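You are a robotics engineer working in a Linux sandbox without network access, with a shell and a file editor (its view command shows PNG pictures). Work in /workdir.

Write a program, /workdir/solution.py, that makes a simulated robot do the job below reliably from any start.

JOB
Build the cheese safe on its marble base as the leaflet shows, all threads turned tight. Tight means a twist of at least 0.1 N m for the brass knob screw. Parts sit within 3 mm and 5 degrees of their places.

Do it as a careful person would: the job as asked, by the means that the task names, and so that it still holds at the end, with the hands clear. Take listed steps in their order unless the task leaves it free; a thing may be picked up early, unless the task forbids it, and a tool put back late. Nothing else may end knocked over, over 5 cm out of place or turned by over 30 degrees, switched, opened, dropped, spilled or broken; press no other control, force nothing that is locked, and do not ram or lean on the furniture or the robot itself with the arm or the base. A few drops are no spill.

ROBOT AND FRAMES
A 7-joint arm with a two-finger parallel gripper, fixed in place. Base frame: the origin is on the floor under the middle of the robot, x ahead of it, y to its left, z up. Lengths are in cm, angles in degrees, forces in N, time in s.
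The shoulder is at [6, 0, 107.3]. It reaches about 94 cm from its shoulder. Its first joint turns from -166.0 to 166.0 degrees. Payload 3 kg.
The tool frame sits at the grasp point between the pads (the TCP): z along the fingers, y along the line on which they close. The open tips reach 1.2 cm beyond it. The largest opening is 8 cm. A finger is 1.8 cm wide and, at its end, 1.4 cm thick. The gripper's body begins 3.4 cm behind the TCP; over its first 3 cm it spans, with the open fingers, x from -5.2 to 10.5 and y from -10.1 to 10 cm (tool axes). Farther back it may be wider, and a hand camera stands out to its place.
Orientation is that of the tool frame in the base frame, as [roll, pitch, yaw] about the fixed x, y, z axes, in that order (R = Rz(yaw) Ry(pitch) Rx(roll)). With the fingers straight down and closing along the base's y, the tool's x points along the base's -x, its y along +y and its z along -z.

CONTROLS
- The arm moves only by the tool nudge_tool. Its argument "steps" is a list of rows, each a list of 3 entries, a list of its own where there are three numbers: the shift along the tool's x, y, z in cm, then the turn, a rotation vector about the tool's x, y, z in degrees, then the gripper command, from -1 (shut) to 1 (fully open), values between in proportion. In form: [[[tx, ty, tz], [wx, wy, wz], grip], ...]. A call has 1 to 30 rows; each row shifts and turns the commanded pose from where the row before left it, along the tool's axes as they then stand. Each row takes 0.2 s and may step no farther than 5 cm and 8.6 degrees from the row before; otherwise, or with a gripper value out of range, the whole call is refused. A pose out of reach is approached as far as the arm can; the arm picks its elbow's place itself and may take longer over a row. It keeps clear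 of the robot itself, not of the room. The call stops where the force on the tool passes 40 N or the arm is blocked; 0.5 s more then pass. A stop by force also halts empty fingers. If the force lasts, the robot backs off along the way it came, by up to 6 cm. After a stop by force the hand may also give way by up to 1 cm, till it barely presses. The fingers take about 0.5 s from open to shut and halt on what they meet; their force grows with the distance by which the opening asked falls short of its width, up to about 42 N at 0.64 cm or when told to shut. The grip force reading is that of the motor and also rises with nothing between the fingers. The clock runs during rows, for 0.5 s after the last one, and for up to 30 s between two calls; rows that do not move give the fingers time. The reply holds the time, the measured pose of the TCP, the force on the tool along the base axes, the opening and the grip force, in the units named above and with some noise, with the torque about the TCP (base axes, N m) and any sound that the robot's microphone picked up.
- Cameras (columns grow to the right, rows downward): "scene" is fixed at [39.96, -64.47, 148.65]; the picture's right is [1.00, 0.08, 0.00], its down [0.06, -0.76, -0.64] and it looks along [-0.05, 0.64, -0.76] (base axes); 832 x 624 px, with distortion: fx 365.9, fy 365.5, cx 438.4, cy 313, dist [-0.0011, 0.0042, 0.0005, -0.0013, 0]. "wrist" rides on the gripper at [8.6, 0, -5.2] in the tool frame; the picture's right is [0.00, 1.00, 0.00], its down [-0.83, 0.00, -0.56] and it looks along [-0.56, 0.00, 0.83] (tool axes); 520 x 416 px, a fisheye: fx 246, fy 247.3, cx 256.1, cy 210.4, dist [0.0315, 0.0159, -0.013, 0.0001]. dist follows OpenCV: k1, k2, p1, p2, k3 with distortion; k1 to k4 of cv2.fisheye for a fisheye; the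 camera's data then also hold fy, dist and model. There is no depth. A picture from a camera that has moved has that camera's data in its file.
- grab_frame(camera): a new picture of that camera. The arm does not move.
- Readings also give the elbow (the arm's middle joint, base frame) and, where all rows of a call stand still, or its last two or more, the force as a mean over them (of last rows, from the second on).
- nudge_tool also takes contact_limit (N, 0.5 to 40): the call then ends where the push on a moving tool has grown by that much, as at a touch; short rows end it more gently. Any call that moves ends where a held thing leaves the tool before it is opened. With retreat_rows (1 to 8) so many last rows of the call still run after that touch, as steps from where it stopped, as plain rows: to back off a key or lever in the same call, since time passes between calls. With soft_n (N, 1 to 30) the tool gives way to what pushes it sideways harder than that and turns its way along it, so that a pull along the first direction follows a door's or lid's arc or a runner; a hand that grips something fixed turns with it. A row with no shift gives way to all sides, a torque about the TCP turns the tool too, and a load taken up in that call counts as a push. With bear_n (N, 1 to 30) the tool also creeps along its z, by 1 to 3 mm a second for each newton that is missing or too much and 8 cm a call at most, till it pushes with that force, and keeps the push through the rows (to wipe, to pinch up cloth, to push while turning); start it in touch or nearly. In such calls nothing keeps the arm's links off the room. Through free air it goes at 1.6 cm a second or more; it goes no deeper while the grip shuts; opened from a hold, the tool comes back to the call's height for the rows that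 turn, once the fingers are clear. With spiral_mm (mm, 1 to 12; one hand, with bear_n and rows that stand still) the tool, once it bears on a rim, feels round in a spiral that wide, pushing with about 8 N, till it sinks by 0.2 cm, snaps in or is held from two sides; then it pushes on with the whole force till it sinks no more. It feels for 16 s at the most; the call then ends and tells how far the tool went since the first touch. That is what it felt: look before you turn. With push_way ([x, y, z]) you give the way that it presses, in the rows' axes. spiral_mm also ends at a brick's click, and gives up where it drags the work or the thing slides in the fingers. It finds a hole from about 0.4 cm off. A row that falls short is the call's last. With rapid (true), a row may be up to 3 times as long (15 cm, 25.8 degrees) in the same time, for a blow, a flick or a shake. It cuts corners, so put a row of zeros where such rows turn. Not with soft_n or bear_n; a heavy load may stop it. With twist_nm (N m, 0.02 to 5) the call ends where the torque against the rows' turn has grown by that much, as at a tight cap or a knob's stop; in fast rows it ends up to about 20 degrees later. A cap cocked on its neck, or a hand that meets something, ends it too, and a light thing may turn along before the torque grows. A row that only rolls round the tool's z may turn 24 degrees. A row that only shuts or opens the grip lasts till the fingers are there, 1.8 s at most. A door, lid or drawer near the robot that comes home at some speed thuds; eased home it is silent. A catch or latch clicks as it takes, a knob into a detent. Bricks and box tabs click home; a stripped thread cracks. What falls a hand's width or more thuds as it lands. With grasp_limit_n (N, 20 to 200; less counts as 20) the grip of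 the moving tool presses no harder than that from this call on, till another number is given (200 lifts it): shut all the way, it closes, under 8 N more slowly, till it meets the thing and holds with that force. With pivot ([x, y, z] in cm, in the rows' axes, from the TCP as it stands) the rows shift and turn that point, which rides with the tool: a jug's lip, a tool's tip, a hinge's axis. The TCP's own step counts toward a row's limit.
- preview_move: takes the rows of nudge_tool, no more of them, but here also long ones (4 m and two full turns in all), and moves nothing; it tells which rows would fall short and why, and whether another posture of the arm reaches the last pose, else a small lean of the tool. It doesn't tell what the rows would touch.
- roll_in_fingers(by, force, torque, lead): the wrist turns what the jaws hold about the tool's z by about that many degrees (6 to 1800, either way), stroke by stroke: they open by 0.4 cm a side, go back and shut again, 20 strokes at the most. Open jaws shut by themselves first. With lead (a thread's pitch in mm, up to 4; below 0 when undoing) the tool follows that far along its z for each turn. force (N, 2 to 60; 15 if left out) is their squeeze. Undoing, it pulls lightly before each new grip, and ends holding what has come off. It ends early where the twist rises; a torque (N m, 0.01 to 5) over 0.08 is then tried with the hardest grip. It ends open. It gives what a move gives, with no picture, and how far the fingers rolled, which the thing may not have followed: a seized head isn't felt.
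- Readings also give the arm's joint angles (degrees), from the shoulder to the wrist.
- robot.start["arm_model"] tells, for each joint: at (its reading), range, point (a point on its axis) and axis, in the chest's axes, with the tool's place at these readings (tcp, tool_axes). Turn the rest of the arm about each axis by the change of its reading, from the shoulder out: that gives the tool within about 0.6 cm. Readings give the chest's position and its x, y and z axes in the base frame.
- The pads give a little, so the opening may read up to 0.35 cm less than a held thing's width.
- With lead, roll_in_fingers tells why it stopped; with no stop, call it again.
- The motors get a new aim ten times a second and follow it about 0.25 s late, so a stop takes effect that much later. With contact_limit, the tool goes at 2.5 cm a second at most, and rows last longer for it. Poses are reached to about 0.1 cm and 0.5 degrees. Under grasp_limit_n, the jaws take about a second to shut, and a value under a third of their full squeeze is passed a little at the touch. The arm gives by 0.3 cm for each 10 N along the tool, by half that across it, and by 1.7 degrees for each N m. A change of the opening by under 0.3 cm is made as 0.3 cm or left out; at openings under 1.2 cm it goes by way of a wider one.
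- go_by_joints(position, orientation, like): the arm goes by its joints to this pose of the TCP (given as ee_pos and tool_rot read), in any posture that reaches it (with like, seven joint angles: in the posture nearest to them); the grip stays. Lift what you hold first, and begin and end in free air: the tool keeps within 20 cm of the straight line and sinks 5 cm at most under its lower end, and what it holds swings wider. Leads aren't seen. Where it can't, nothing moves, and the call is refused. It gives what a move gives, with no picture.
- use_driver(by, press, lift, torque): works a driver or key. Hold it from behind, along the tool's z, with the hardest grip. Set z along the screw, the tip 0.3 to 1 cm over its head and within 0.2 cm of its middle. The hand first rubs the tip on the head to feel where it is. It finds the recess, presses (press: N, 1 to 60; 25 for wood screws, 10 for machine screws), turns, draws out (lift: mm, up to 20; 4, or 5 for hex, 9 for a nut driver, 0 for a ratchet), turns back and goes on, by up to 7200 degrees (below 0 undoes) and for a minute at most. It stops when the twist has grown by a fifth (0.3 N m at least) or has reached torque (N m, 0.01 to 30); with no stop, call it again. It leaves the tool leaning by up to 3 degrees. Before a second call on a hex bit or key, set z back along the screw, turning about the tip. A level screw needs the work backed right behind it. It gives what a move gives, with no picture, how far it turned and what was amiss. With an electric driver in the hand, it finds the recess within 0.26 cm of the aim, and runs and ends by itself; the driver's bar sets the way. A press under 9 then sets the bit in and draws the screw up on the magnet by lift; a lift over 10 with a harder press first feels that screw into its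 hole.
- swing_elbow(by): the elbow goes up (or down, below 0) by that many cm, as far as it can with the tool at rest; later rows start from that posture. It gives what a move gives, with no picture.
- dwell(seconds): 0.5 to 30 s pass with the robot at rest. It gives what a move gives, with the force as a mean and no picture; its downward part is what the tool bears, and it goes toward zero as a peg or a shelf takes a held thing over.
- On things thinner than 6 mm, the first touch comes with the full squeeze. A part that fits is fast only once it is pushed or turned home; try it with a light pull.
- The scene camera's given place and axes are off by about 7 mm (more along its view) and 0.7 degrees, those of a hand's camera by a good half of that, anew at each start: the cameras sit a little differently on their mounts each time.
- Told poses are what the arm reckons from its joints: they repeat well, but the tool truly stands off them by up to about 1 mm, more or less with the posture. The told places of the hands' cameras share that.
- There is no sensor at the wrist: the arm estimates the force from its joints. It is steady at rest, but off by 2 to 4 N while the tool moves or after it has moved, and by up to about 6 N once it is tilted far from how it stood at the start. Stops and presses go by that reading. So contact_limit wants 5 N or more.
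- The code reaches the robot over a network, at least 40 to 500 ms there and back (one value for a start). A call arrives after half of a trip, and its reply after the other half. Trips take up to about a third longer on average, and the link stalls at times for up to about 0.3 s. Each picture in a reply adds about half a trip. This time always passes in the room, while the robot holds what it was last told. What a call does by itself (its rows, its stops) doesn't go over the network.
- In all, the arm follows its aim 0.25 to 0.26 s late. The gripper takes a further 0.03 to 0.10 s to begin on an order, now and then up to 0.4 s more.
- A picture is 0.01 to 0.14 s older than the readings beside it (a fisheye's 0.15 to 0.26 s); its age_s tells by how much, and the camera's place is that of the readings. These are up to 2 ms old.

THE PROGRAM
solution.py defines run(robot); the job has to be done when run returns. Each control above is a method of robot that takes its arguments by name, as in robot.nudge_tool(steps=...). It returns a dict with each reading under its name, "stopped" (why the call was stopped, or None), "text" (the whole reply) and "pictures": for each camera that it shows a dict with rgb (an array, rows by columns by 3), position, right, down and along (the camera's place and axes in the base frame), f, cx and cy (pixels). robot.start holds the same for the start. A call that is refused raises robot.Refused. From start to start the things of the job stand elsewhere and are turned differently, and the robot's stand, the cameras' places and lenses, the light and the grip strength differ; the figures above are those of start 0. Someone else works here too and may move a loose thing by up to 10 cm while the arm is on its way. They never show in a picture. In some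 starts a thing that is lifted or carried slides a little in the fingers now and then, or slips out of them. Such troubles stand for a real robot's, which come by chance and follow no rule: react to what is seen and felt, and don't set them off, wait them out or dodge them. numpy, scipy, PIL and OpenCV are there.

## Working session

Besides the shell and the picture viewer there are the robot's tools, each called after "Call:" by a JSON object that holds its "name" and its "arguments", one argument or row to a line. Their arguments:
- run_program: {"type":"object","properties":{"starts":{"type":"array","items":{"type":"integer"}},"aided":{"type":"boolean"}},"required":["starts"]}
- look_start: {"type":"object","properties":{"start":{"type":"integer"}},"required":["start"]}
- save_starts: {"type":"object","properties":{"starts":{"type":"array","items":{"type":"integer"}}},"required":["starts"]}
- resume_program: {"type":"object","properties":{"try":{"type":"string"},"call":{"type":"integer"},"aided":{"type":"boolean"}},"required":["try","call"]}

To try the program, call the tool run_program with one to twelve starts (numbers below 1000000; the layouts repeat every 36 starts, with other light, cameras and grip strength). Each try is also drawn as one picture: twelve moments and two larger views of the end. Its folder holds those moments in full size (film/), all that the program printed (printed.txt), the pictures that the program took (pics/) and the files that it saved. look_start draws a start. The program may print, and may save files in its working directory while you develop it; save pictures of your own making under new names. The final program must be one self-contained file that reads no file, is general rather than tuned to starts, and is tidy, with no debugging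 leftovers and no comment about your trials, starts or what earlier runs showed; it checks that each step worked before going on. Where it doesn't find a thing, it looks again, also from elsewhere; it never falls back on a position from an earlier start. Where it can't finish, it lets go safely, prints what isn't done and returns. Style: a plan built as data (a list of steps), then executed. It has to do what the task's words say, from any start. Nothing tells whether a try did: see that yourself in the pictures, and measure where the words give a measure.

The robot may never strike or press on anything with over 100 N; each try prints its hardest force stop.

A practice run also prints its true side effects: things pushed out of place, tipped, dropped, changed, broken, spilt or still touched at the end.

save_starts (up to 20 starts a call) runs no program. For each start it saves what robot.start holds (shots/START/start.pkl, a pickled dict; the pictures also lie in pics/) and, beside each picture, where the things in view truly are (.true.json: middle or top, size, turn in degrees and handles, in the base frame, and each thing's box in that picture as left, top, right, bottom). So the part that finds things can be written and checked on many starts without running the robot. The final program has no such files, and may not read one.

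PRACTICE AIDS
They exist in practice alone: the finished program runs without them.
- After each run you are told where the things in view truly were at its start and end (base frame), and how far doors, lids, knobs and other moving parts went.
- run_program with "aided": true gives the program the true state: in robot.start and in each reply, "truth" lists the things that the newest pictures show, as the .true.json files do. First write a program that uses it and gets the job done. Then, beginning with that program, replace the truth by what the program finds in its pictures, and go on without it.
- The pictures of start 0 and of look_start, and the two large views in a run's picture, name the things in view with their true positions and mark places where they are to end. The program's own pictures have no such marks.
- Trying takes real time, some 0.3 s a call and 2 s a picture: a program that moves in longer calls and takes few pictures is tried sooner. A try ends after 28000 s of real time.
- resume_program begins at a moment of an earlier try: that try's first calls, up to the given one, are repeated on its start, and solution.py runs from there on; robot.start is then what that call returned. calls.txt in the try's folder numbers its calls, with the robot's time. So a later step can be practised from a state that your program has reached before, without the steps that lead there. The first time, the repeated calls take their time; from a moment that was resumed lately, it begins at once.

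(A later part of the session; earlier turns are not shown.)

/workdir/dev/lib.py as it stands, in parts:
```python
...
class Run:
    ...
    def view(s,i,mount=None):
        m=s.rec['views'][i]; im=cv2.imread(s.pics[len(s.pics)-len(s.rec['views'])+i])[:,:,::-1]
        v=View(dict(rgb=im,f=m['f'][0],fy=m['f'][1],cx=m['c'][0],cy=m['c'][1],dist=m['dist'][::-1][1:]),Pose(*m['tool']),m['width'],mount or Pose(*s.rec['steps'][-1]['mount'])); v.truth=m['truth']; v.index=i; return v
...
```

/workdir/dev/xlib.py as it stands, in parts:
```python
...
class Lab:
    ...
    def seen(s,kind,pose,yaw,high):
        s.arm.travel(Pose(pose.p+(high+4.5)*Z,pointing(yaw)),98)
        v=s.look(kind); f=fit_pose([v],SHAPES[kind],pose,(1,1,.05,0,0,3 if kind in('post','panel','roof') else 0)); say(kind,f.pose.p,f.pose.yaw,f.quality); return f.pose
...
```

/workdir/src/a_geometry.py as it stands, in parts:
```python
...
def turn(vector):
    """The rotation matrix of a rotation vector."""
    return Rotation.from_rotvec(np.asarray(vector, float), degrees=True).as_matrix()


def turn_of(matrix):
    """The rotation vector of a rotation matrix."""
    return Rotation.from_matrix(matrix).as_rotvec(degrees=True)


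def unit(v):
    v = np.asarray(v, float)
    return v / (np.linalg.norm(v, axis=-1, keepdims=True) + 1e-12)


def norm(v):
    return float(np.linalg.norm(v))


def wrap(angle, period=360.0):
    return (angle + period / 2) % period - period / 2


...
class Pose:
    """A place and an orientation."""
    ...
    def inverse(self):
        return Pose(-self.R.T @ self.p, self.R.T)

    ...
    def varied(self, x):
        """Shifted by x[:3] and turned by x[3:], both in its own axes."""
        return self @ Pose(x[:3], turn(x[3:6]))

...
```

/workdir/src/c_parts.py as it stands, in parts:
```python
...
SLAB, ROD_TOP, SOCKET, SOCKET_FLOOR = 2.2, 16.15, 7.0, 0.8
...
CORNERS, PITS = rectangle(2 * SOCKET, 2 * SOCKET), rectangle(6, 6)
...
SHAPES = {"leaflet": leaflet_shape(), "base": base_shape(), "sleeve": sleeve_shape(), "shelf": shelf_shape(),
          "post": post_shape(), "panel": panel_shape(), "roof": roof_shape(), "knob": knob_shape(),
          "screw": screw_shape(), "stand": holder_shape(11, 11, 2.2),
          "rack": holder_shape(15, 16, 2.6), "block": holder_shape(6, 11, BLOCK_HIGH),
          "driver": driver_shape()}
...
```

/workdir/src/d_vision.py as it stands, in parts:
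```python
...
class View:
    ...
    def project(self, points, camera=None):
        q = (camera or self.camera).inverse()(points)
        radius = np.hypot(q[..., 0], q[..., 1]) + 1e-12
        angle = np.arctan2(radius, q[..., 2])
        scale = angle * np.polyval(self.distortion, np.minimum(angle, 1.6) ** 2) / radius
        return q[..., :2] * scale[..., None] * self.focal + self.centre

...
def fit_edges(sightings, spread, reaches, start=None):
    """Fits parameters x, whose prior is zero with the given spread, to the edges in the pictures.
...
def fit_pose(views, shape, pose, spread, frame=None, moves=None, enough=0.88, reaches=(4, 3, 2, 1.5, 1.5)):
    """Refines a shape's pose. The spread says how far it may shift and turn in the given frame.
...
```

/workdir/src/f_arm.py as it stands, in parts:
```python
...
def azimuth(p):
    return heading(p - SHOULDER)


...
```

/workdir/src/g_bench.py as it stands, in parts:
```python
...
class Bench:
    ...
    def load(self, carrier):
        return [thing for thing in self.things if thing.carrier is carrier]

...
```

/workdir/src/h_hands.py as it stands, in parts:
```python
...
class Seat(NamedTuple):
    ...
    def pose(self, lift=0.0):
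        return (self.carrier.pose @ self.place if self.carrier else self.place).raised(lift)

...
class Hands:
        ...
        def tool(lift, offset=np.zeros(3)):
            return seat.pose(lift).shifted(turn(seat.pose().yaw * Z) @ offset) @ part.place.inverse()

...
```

```bash
cd /workdir && cat > /tmp/t.py <<'E'
exec(open('/workdir/dev/lib.py').read())
AM=pickle.load(open('/workdir/shots/0/start.pkl','rb'))['arm_model']
print(AM)
E
python3 /tmp/t.py; cat src/a_geometry.py | sed -n 1,105p
```

```text
{'at': [39.17, -16.64, 0.13, 144.16, 0.04, 52.48, 39.29], 'range': [[-164.0, 164.0], [-99.0, 99.0], [-164.0, 164.0], [6.0, 174.0], [-164.0, 164.0], [-33.0, 179.0], [-209.0, 119.0]], 'point': [[6.0, 0.0, 0.0], [6.0, 0.0, 0.0], [-1.02, -5.72, 30.28], [5.1, -0.71, 32.64], [32.57, 21.75, 15.8], [32.57, 21.75, 15.8], [39.38, 27.32, 5.1]], 'axis': [[0.0, 0.0, 1.0], [-0.6316, 0.7753, 0.0], [-0.222, -0.1809, 0.9581], [-0.6333, 0.7739, -0.0006], [0.6141, 0.502, -0.609], [-0.6329, 0.7742, -0.0001], [0.0001, 0.0, -1.0]], 'slides': [False, False, False, False, False, False, False], 'tcp': [39.38, 27.32, -4.9], 'tool_axes': [[-1.0, 0.0004, -0.0001], [0.0004, 1.0, 0.0], [0.0001, 0.0, -1.0]]}
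"""Builds the cheese safe on its marble base.

Parts are found in the wrist camera's pictures and measured by fitting their edges. The camera's
mount is calibrated on the base first. Lengths are in cm, angles in degrees, forces in N.
"""
from copy import copy
from functools import cache
from heapq import heappop, heappush
from itertools import count, islice, product
from typing import NamedTuple

import cv2
import numpy as np
from scipy import ndimage
from scipy.optimize import least_squares
from scipy.spatial import cKDTree
from scipy.spatial.transform import Rotation

# ---------------------------------------------------------------------------------- geometry

X, Y, Z = np.eye(3)


def turn(vector):
    """The rotation matrix of a rotation vector."""
    return Rotation.from_rotvec(np.asarray(vector, float), degrees=True).as_matrix()


def turn_of(matrix):
    """The rotation vector of a rotation matrix."""
    return Rotation.from_matrix(matrix).as_rotvec(degrees=True)


def unit(v):
    v = np.asarray(v, float)
    return v / (np.linalg.norm(v, axis=-1, keepdims=True) + 1e-12)


def norm(v):
    return float(np.linalg.norm(v))


def wrap(angle, period=360.0):
    return (angle + period / 2) % period - period / 2


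def heading(v):
    return float(np.degrees(np.arctan2(v[1], v[0])))


def toward(angle):
    return turn(angle * Z) @ X


def angle_between(a, b):
    return float(np.degrees(np.arctan2(norm(np.cross(a, b)), np.dot(a, b))))


def swing(a, b):
    """The smallest rotation that takes direction a to direction b."""
    return turn(unit(np.cross(a, b)) * angle_between(a, b))


class Pose:
    """A place and an orientation."""

    def __init__(self, p=(0, 0, 0), R=None):
        self.p = np.array(p, float)
        self.R = np.eye(3) if R is None else np.array(R, float)

    @staticmethod
    def upright(p, yaw=0.0):
        return Pose(p, turn(yaw * Z))

    def __matmul__(self, other):
        return Pose(self.p + self.R @ other.p, self.R @ other.R)

    def __call__(self, points):
        return np.asarray(points, float) @ self.R.T + self.p

    def inverse(self):
        return Pose(-self.R.T @ self.p, self.R.T)

    def shifted(self, by):
        return Pose(self.p + by, self.R)

    def raised(self, by):
        return self.shifted(by * Z)

    def varied(self, x):
        """Shifted by x[:3] and turned by x[3:], both in its own axes."""
        return self @ Pose(x[:3], turn(x[3:6]))

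    def gap(self, other):
        """The distance and the angle to another pose."""
        return norm(self.p - other.p), norm(turn_of(self.R.T @ other.R))

    @property
    def yaw(self):
        return heading(self.R[:, 0])

    @property
    def lean(self):
        return angle_between(self.R[:, 2], Z)
```

```bash
cd /workdir && cat > dev/t_joint.py <<'E'
exec(open('/workdir/dev/lib.py').read())
AM=pickle.load(open('/workdir/shots/0/start.pkl','rb'))['arm_model']
def axes(q):
    T=Pose([0,0,107.3]); out=[]
    for at,p,a,qq in zip(AM['at'],AM['point'],AM['axis'],q):
        out.append((T(p),T.R@unit(a))); Rr=turn(unit(a)*(qq-at)); T=T@Pose(np.array(p)-Rr@p,Rr)
    return out
def warp(ax,d):
    T=Pose()
    for (p,a),dd in zip(ax,d):
        Rr=turn(a*dd); T=T@Pose(p-Rr@p,Rr)
    return T
for run in sys.argv[1:]:
    R=Run(run); st=R.rec['steps'][-1]; told=Pose(*st['told']); mount=Pose(*st['mount']); sh=SHAPES['base']
    base=Pose(*st['things'][0][1]); J={a[0]:a[4] for a in R.rec['arm']}
    views=[R.view(i,mount) for i in range(18)]
    AX=[axes(J[max(c for c in J if c<R.rec['views'][i]['call'])]) for i in range(18)]
    marks = np.array([(x, y, SLAB) for x, y in CORNERS])
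    use=[];seen=[]
    for v,ax in zip(views,AX):
        f=fit_pose([v],sh,base,(1,1,1,1,1,1))
        if f.count>200 and f.quality>.8: use.append((v,ax)); seen.append(v.project(f.pose(marks)))
    for name,w in (('none',1e3),('joints',1/0.3)):
        def misses(x):
            return np.concatenate([x[:10]*.1,x[10:]*w*.2]+[(v.project(base.varied([*x[6:9],0,0,x[9]])(marks),warp(ax,x[10:])@v.tool@mount.varied(x))-uv).ravel() for (v,ax),uv in zip(use,seen)])
        x=least_squares(misses,np.zeros(17)).x; r=misses(x)[17:].reshape(len(use),-1)
        print(run,name,'rms %.2f'%r.std(),np.sqrt((r**2).mean(1)).round(1),'\n    ',x.round(2))
E
python3 dev/t_joint.py 050_start20 050_start21 050_start14 050_start17 050_start13
```

```text
050_start20 none rms 0.43 [0.1 0.1 0.1 0.2 0.4 0.3 0.3 0.3 0.2 1.3 0.2 0.5 0.3 0.2] 
     [ 0.33  0.04  0.03  0.11 -0.41 -0.66 -0.01 -0.01 -0.04  0.48 -0.    0.   -0.   -0.   -0.    0.    0.  ]
050_start20 joints rms 0.08 [0.1 0.1 0.1 0.1 0.1 0.1 0.1 0.1 0.1 0.1 0.1 0.1 0.1 0.1] 
     [ 0.06  0.05  0.04  0.14 -0.06 -0.08  0.16 -0.51 -0.01  0.08  0.01 -0.08 -0.21  0.01 -0.43  0.02 -0.01]
050_start21 none rms 0.22 [0.3 0.3 0.1 0.2 0.1 0.1 0.5 0.2 0.1 0.2 0.1 0.1] 
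     [-0.07  0.02 -0.    0.06  0.17 -0.15 -0.01  0.   -0.04  0.23 -0.    0.    0.    0.    0.    0.   -0.  ]
050_start21 joints rms 0.18 [0.3 0.2 0.1 0.2 0.1 0.1 0.4 0.1 0.1 0.2 0.1 0.1] 
     [-0.01 -0.13 -0.04 -0.27  0.09 -0.23 -0.13  0.06 -0.    0.3  -0.01  0.1   0.04 -0.16  0.06  0.32 -0.03]
050_start14 none rms 0.15 [0.2 0.2 0.2 0.2 0.2 0.1 0.2 0.1 0.1 0.1 0.1 0.2 0.1 0.1] 
     [ 0.01 -0.02 -0.01 -0.03 -0.03 -0.   -0.01 -0.   -0.03  0.04 -0.    0.   -0.    0.   -0.    0.   -0.  ]
050_start14 joints rms 0.13 [0.2 0.1 0.1 0.2 0.1 0.1 0.1 0.1 0.1 0.1 0.1 0.1 0.1 0.1] 
     [ 0.01 -0.1  -0.01 -0.2  -0.04  0.   -0.1  -0.02 -0.04  0.02 -0.    0.04 -0.01 -0.03  0.    0.13 -0.  ]
050_start17 none rms 0.16 [0.1 0.2 0.2 0.2 0.1 0.2 0.1 0.2 0.2 0.1 0.1 0.1] 
     [ 0.1  -0.04 -0.01 -0.05 -0.25  0.28 -0.01 -0.02 -0.05 -0.36  0.    0.    0.    0.    0.    0.   -0.  ]
050_start17 joints rms 0.12 [0.1 0.1 0.1 0.2 0.1 0.1 0.1 0.1 0.2 0.1 0.1 0.1] 
     [ 0.14 -0.08 -0.04 -0.19 -0.33  0.2  -0.08  0.01  0.02 -0.37  0.01  0.04 -0.02 -0.11  0.07  0.21  0.01]
050_start13 none rms 0.13 [0.1 0.1 0.1 0.1 0.1 0.1 0.2 0.1 0.1 0.2 0.1 0.2] 
     [ 0.04 -0.    0.03  0.02 -0.06 -0.09 -0.01 -0.01 -0.02  0.06 -0.   -0.    0.   -0.   -0.   -0.   -0.  ]
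050_start13 joints rms 0.10 [0.1 0.1 0.  0.1 0.1 0.1 0.2 0.1 0.1 0.1 0.1 0.1] 
     [ 0.02 -0.01  0.03  0.01 -0.01 -0.07 -0.02  0.12 -0.03  0.17 -0.01  0.01  0.12 -0.01 -0.04  0.01 -0.  ]
```

```bash
cd /workdir && cat > dev/t_skew.py <<'E'
exec(open('/workdir/dev/lib.py').read())
def skewed(pose,s): return Pose(pose.p, turn(turn(azimuth(pose.p)*Z)@s)@pose.R)
for run in sys.argv[1:]:
    R=Run(run); st=R.rec['steps'][-1]; told=Pose(*st['told']); mount=Pose(*st['mount']); sh=SHAPES['base']
    st=[s for s in R.rec['steps'] if s['name'].startswith('find the parts')][0]
    start=Pose(*st['things'][0][1]); views=[R.view(i,mount) for i in range(18)]
    tr=[t for t in views[14].truth if 'marble' in t['name']][0]
    d=told.inverse()@mount
    for name,w in (('none',[0,0,0]),('skew',[.25,.25,0]),('skew3',[.25,.25,.25])):
        def placed(x, view): return start.varied([*x[6:9], 0, 0, x[9]]), skewed(view.tool,x[10:]) @ told.varied(x)
        S_=[(view, sh, lambda x, view=view: placed(x, view)) for view in views[13:18]]
        fit = fit_edges(S_, [0.5] * 3 + [0.7] * 3 + [1, 1, .03, 2]+w, (4,4,3,3,2,1.5,1.5), np.r_[d.p,turn_of(d.R),np.zeros(7)])
        p=placed(fit.x,views[0])[0]
        f2=fit_edges([(view, sh, lambda x, view=view: placed(fit.x, view)) for view in views[:13]],[1e-4],(1.5,))
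        qs=[]
        for n,f in enumerate(R.rec['fits'][:60]):
            if f[0] in('roof','block','rack','shelf') and len(f[2])==4 and f[0] not in [q[0] for q in qs]:
                V,s,p0,p1=R.fit(n)
                for v in V: v.camera=placed(fit.x,v)[1]
                g=fit_pose(V,s,p1,(.5,.5,0,0,0,2)); nm={'roof':'green safe roof','block':'screwdriver holder','rack':'panel holder','shelf':'round cheese shelf'}[f[0]]
                T=[t for v in V for t in v.truth if t['name']==nm]
                qs.append((f[0],round(g.quality,2),round(norm((g.pose.p-T[0]['centre'])[:2]),2) if T else -1))
        print(run[4:],name,'q %.2f survey %.2f'%(fit.quality,f2.quality),fit.x[10:].round(2),(p.p-tr['centre'])[:2].round(2),round(wrap(p.yaw-tr['yaw'],90),1),[q[1:] for q in qs])
E
python3 dev/t_skew.py 050_start20 050_start21 050_start14 050_start17 050_start13 050_start15 050_start16 050_start18 029_start8 029_start29 029_start4 029_start12
```

```text
start20 none q 0.84 survey 0.43 [0. 0. 0.] [-0.17 -0.03] -0.9 [(0.54, 0.17), (0.61, 0.24), (0.52, 0.15), (0.65, 0.18)]
start20 skew q 0.88 survey 0.65 [-0.49 -0.08  0.  ] [ 0.03 -0.11] -0.9 [(0.92, 0.33), (0.79, 0.12), (0.67, 0.14), (0.89, 0.13)]
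start20 skew3 q 0.99 survey 0.34 [-0.46 -0.15  0.93] [ 0.05 -0.08] 0.2 [(0.77, 0.15), (0.62, 0.05), (0.57, 0.18), (0.65, 0.1)]
start21 none q 0.98 survey 0.80 [0. 0. 0.] [0.07 0.  ] 0.1 [(0.92, 0.15), (0.88, 0.07), (0.83, 0.11), (0.92, 0.22)]
start21 skew q 0.98 survey 0.86 [0.04 0.12 0.  ] [ 0.02 -0.02] 0.2 [(0.94, 0.12), (0.89, 0.01), (0.84, 0.04), (0.92, 0.15)]
start21 skew3 q 0.98 survey 0.86 [ 0.04  0.11 -0.02] [ 0.02 -0.02] 0.2 [(0.93, 0.12), (0.89, 0.01), (0.83, 0.04), (0.91, 0.15)]
start14 none q 0.97 survey 0.93 [0. 0. 0.] [-0.01 -0.09] 0.4 [(0.93, 0.13), (0.78, 0.02), (0.79, 0.04), (0.94, 0.04)]
start14 skew q 0.97 survey 0.93 [-0.   -0.02  0.  ] [-0.   -0.08] 0.4 [(0.93, 0.12), (0.78, 0.01), (0.79, 0.03), (0.93, 0.04)]
start14 skew3 q 0.97 survey 0.93 [-0.   -0.02  0.03] [-0.   -0.08] 0.4 [(0.93, 0.12), (0.77, 0.02), (0.8, 0.03), (0.94, 0.04)]
start17 none q 0.99 survey 0.66 [0. 0. 0.] [0.   0.03] 0.5 [(0.9, 0.1), (0.72, 0.1), (0.7, 0.07), (0.92, 0.07)]
start17 skew q 0.99 survey 0.66 [-0.01 -0.08  0.  ] [0.03 0.05] 0.4 [(0.91, 0.07), (0.72, 0.06), (0.7, 0.1), (0.91, 0.06)]
start17 skew3 q 0.99 survey 0.75 [-0.02 -0.08 -0.07] [0.03 0.04] 0.4 [(0.93, 0.05), (0.78, 0.05), (0.72, 0.09), (0.95, 0.06)]
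start13 none q 0.99 survey 0.96 [0. 0. 0.] [ 0.11 -0.14] -0.2 [(0.97, 0.16), (0.89, 0.16), (0.84, 0.12), (1.0, 0.07)]
start13 skew q 0.99 survey 0.92 [ 0.08 -0.05  0.  ] [ 0.1 -0.1] -0.1 [(0.97, 0.11), (0.89, 0.11), (0.84, 0.08), (1.0, 0.01)]
start13 skew3 q 0.99 survey 0.96 [ 0.07 -0.05  0.16] [ 0.1 -0.1] 0.0 [(0.98, 0.06), (0.87, 0.11), (0.83, 0.05), (1.0, 0.03)]
start15 none q 0.98 survey 0.89 [0. 0. 0.] [0.01 0.03] -0.3 [(0.97, 0.12), (0.85, 0.07), (0.8, 0.05), (0.96, 0.05)]
start15 skew q 0.98 survey 0.91 [-0.03  0.02  0.  ] [0.01 0.02] -0.3 [(0.97, 0.15), (0.87, 0.09), (0.83, 0.04), (0.98, 0.06)]
start15 skew3 q 0.99 survey 0.96 [-0.02  0.02  0.1 ] [0.   0.02] -0.2 [(0.99, 0.11), (0.89, 0.05), (0.85, 0.02), (0.99, 0.05)]
start16 none q 0.98 survey 0.92 [0. 0. 0.] [-0.06 -0.01] -0.4 [(0.97, 0.15), (0.94, 0.07), (0.77, 0.1), (0.96, 0.09)]
start16 skew q 0.98 survey 0.91 [-0.04 -0.1   0.  ] [-0.01  0.01] -0.4 [(0.95, 0.08), (0.93, 0.05), (0.78, 0.05), (0.96, 0.04)]
start16 skew3 q 0.98 survey 0.93 [-0.05 -0.11 -0.03] [-0.01  0.01] -0.4 [(0.97, 0.07), (0.93, 0.06), (0.76, 0.06), (0.96, 0.03)]
start18 none q 0.99 survey 0.95 [0. 0. 0.] [ 0.05 -0.07] -0.3 [(0.98, 0.02), (0.93, 0.04), (0.8, 0.06), (0.99, 0.07)]
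start18 skew q 0.99 survey 0.91 [ 0.09 -0.03  0.  ] [ 0.03 -0.03] -0.3 [(0.98, 0.06), (0.92, 0.03), (0.8, 0.03), (0.98, 0.01)]
start18 skew3 q 0.99 survey 0.93 [ 0.09 -0.03 -0.02] [ 0.03 -0.03] -0.4 [(0.98, 0.05), (0.92, 0.02), (0.8, 0.03), (0.99, 0.01)]
start8 none q 0.99 survey 0.93 [0. 0. 0.] [ 0.04 -0.08] 0.0 [(0.97, 0.11), (0.71, 0.09), (0.8, 0.07), (0.99, 0.04)]
start8 skew q 0.99 survey 0.92 [0.09 0.04 0.  ] [-0.   -0.06] 0.1 [(0.96, 0.1), (0.73, 0.05), (0.8, 0.09), (0.99, 0.02)]
start8 skew3 q 0.99 survey 0.91 [0.09 0.04 0.02] [-0.   -0.06] 0.1 [(0.95, 0.11), (0.72, 0.04), (0.79, 0.09), (0.99, 0.01)]
start29 none q 0.99 survey 0.95 [0. 0. 0.] [-0.02  0.03] -0.4 [(0.95, 0.01), (0.64, 0.08), (0.81, 0.05), (0.99, 0.04)]
start29 skew q 0.99 survey 0.95 [0.05 0.01 0.  ] [-0.03  0.04] -0.4 [(0.95, 0.04), (0.64, 0.06), (0.8, 0.07), (0.99, 0.02)]
start29 skew3 q 0.99 survey 0.95 [0.05 0.01 0.08] [-0.04  0.04] -0.3 [(0.95, 0.06), (0.63, 0.05), (0.81, 0.07), (1.0, 0.02)]
start4 none q 0.99 survey 0.97 [0. 0. 0.] [-0.06  0.08] 0.4 [(0.97, 0.08), (0.68, 0.07), (0.8, 0.06), (0.98, 0.05)]
start4 skew q 0.99 survey 0.97 [ 0.   -0.05  0.  ] [-0.05  0.1 ] 0.4 [(0.98, 0.08), (0.68, 0.06), (0.8, 0.08), (0.98, 0.06)]
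start4 skew3 q 0.99 survey 0.93 [-0.01 -0.04  0.12] [-0.05  0.09] 0.6 [(0.98, 0.15), (0.67, 0.1), (0.77, 0.19), (0.97, 0.05)]
start12 none q 0.24 survey 0.21 [0. 0. 0.] [-4.58  2.14] -0.1 [(0.5, 0.68), (0.46, 0.19), (0.51, 0.14), (0.56, 0.23)]
start12 skew q 0.23 survey 0.21 [0.05 0.1  0.  ] [-4.61  2.14] -0.2 [(0.54, 0.62), (0.48, 0.18), (0.53, 0.12), (0.59, 0.27)]
start12 skew3 q 0.22 survey 0.21 [ 0.07  0.07 -0.03] [-4.59  2.17] -0.1 [(0.58, 0.51), (0.52, 0.15), (0.66, 0.2), (0.66, 0.27)]
```

```bash
cd /workdir && python3 - <<'E'
s=open('dev/t_skew.py').read()
j=open('dev/t_joint.py').read()
s=s.replace("for run in sys.argv",j[j.index('AM='):j.index('for run in')]+"for run in sys.argv")
s=s.replace("    d=told.inverse()@mount\n","    d=told.inverse()@mount; J={a[0]:a[4] for a in R.rec['arm']}\n    AX=[axes(J[max(c for c in J if c<R.rec['views'][i]['call'])]) for i in range(len(R.rec['views']))]\n")
s=s.replace("(('none',[0,0,0]),('skew',[.25,.25,0]),('skew3',[.25,.25,.25]))","(('j.05',[0,.05,.05,.05,.05,.05,0]),('j.15',[0,.15,.15,.15,.15,.15,0]),('j35',[0,0,.15,0,.15,.15,0]),('all',[0,.05,.05,.05,.05,.05,0]))")
s=s.replace("skewed(view.tool,x[10:])","warp(AX[view.index],x[10:])@view.tool").replace("np.zeros(7)","np.zeros(11)").replace("for view in views[13:18]]","for view in (views[13:18] if name!='all' else views)]").replace("(4,4,3,3,2,1.5,1.5)","(4,3,2,1.5,1.5)")
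open('dev/t_skew2.py','w').write(s)
E
python3 dev/t_skew2.py 050_start20 050_start21 050_start14 050_start17 050_start13 050_start15 050_start16 050_start18
```

```text
start20 j.05 q 0.97 survey 0.69 [ 0.    0.01 -0.07 -0.06 -0.26  0.04  0.  ] [ 0.09 -0.14] -0.7 [(0.81, 0.27), (0.88, 0.11), (0.7, 0.1), (0.99, 0.11)]
start20 j.15 q 0.99 survey 0.98 [ 0.   -0.03 -0.23 -0.03 -0.41 -0.02  0.  ] [ 0.34 -0.26] -0.8 [(0.98, 0.61), (0.87, 0.42), (0.77, 0.45), (0.99, 0.44)]
start20 j35 q 0.99 survey 0.97 [ 0.    0.   -0.25  0.   -0.42 -0.07  0.  ] [ 0.35 -0.27] -0.7 [(0.98, 0.62), (0.86, 0.43), (0.78, 0.46), (0.99, 0.46)]
start20 all q 0.98 survey 0.98 [ 0.   -0.02 -0.1  -0.03 -0.31  0.06  0.  ] [ 0.13 -0.2 ] -0.6 [(0.99, 0.37), (0.88, 0.24), (0.78, 0.26), (0.99, 0.26)]
start21 j.05 q 0.98 survey 0.84 [ 0.    0.02 -0.01 -0.    0.01  0.02  0.  ] [ 0.05 -0.01] 0.2 [(0.94, 0.13), (0.88, 0.05), (0.84, 0.08), (0.91, 0.18)]
start21 j.15 q 0.98 survey 0.88 [ 0.    0.07 -0.04 -0.06  0.04  0.09  0.  ] [ 0.04 -0.02] 0.2 [(0.94, 0.13), (0.89, 0.02), (0.83, 0.05), (0.93, 0.15)]
start21 j35 q 0.98 survey 0.85 [ 0.    0.   -0.04  0.    0.06  0.08  0.  ] [ 0.03 -0.06] 0.2 [(0.93, 0.16), (0.89, 0.02), (0.83, 0.07), (0.93, 0.18)]
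start21 all q 0.94 survey 0.92 [ 0.    0.01  0.01 -0.    0.01  0.07  0.  ] [ 0.02 -0.02] 0.4 [(0.96, 0.1), (0.89, 0.02), (0.82, 0.03), (0.94, 0.12)]
start14 j.05 q 0.97 survey 0.93 [ 0.   -0.    0.   -0.01 -0.01  0.    0.  ] [ 0.   -0.08] 0.4 [(0.93, 0.12), (0.78, 0.02), (0.79, 0.04), (0.93, 0.05)]
start14 j.15 q 0.97 survey 0.93 [ 0.    0.01  0.01 -0.02 -0.01  0.    0.  ] [-0.   -0.08] 0.4 [(0.93, 0.12), (0.79, 0.01), (0.79, 0.04), (0.94, 0.04)]
start14 j35 q 0.97 survey 0.93 [ 0.    0.    0.01  0.   -0.01 -0.01  0.  ] [-0.   -0.08] 0.4 [(0.93, 0.13), (0.77, 0.02), (0.79, 0.03), (0.94, 0.04)]
start14 all q 0.96 survey 0.95 [ 0.   -0.01 -0.01  0.   -0.    0.03  0.  ] [-0.   -0.12] 0.4 [(0.94, 0.15), (0.78, 0.05), (0.8, 0.08), (0.94, 0.07)]
start17 j.05 q 0.99 survey 0.67 [ 0.   -0.01  0.01 -0.01  0.01 -0.02  0.  ] [0.01 0.06] 0.4 [(0.92, 0.11), (0.75, 0.09), (0.7, 0.11), (0.92, 0.03)]
start17 j.15 q 0.99 survey 0.67 [ 0.   -0.03  0.04  0.    0.01 -0.04  0.  ] [-0.    0.09] 0.5 [(0.92, 0.15), (0.74, 0.13), (0.71, 0.13), (0.93, 0.0)]
start17 j35 q 0.99 survey 0.65 [ 0.    0.    0.03  0.    0.01 -0.06  0.  ] [0.01 0.08] 0.5 [(0.91, 0.14), (0.72, 0.11), (0.7, 0.12), (0.91, 0.02)]
start17 all q 0.97 survey 0.97 [ 0.   -0.03 -0.02  0.    0.04  0.07  0.  ] [-0.01 -0.03] 0.0 [(0.98, 0.08), (0.83, 0.13), (0.76, 0.08), (1.0, 0.1)]
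start13 j.05 q 0.99 survey 0.97 [ 0.   -0.    0.05 -0.02 -0.04 -0.01  0.  ] [ 0.1  -0.09] -0.0 [(0.97, 0.1), (0.89, 0.11), (0.83, 0.08), (1.0, 0.04)]
start13 j.15 q 0.99 survey 0.96 [ 0.    0.02  0.13 -0.04 -0.05 -0.02  0.  ] [ 0.04 -0.01] 0.1 [(0.97, 0.06), (0.88, 0.03), (0.83, 0.07), (1.0, 0.06)]
start13 j35 q 0.99 survey 0.96 [ 0.    0.    0.14  0.   -0.06 -0.05  0.  ] [ 0.02 -0.01] 0.1 [(0.98, 0.07), (0.87, 0.05), (0.85, 0.07), (1.0, 0.06)]
start13 all q 0.98 survey 0.97 [ 0.   -0.    0.06 -0.02 -0.04  0.01  0.  ] [ 0.08 -0.09] -0.0 [(0.97, 0.08), (0.89, 0.1), (0.82, 0.06), (1.0, 0.03)]
start15 j.05 q 0.99 survey 0.93 [ 0.    0.02 -0.   -0.   -0.03 -0.01  0.  ] [0.02 0.02] -0.3 [(0.98, 0.15), (0.89, 0.08), (0.84, 0.05), (0.98, 0.07)]
start15 j.15 q 0.99 survey 0.94 [ 0.    0.1  -0.01 -0.06 -0.05 -0.01  0.  ] [0.04 0.03] -0.2 [(0.99, 0.15), (0.88, 0.07), (0.83, 0.06), (0.98, 0.09)]
start15 j35 q 0.99 survey 0.94 [ 0.    0.    0.01  0.   -0.05 -0.01  0.  ] [0.02 0.03] -0.3 [(0.98, 0.13), (0.89, 0.07), (0.84, 0.04), (0.98, 0.07)]
start15 all q 0.97 survey 0.97 [ 0.    0.02 -0.01  0.01 -0.04  0.02  0.  ] [-0.   -0.02] -0.1 [(0.99, 0.14), (0.89, 0.08), (0.84, 0.02), (0.99, 0.08)]
start16 j.05 q 0.98 survey 0.91 [ 0.   -0.01  0.01 -0.02  0.   -0.03  0.  ] [-0.03  0.03] -0.4 [(0.96, 0.1), (0.94, 0.02), (0.76, 0.06), (0.96, 0.08)]
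start16 j.15 q 0.98 survey 0.89 [ 0.   -0.    0.04 -0.03 -0.01 -0.06  0.  ] [-0.03  0.07] -0.3 [(0.95, 0.11), (0.91, 0.02), (0.78, 0.06), (0.96, 0.11)]
start16 j35 q 0.98 survey 0.89 [ 0.    0.    0.02  0.   -0.01 -0.09  0.  ] [-0.02  0.06] -0.3 [(0.94, 0.1), (0.9, 0.01), (0.78, 0.05), (0.96, 0.09)]
start16 all q 0.97 survey 0.97 [ 0.   -0.04 -0.02  0.    0.02  0.03  0.  ] [-0.04 -0.03] -0.5 [(0.98, 0.12), (0.95, 0.11), (0.73, 0.1), (0.98, 0.06)]
start18 j.05 q 0.99 survey 0.93 [ 0.    0.02  0.01 -0.02  0.02 -0.01  0.  ] [ 0.05 -0.04] -0.3 [(0.98, 0.03), (0.93, 0.0), (0.8, 0.05), (0.98, 0.03)]
start18 j.15 q 1.00 survey 0.90 [ 0.    0.06 -0.   -0.05  0.04 -0.02  0.  ] [ 0.05 -0.02] -0.3 [(0.98, 0.05), (0.91, 0.02), (0.78, 0.06), (0.97, 0.03)]
start18 j35 q 0.99 survey 0.94 [ 0.    0.    0.    0.    0.01 -0.03  0.  ] [ 0.06 -0.05] -0.3 [(0.98, 0.02), (0.93, 0.02), (0.79, 0.06), (0.98, 0.05)]
start18 all q 0.98 survey 0.98 [ 0.   -0.01  0.01 -0.02  0.04  0.04  0.  ] [ 0.03 -0.07] -0.5 [(0.98, 0.04), (0.94, 0.07), (0.79, 0.06), (0.99, 0.05)]
```

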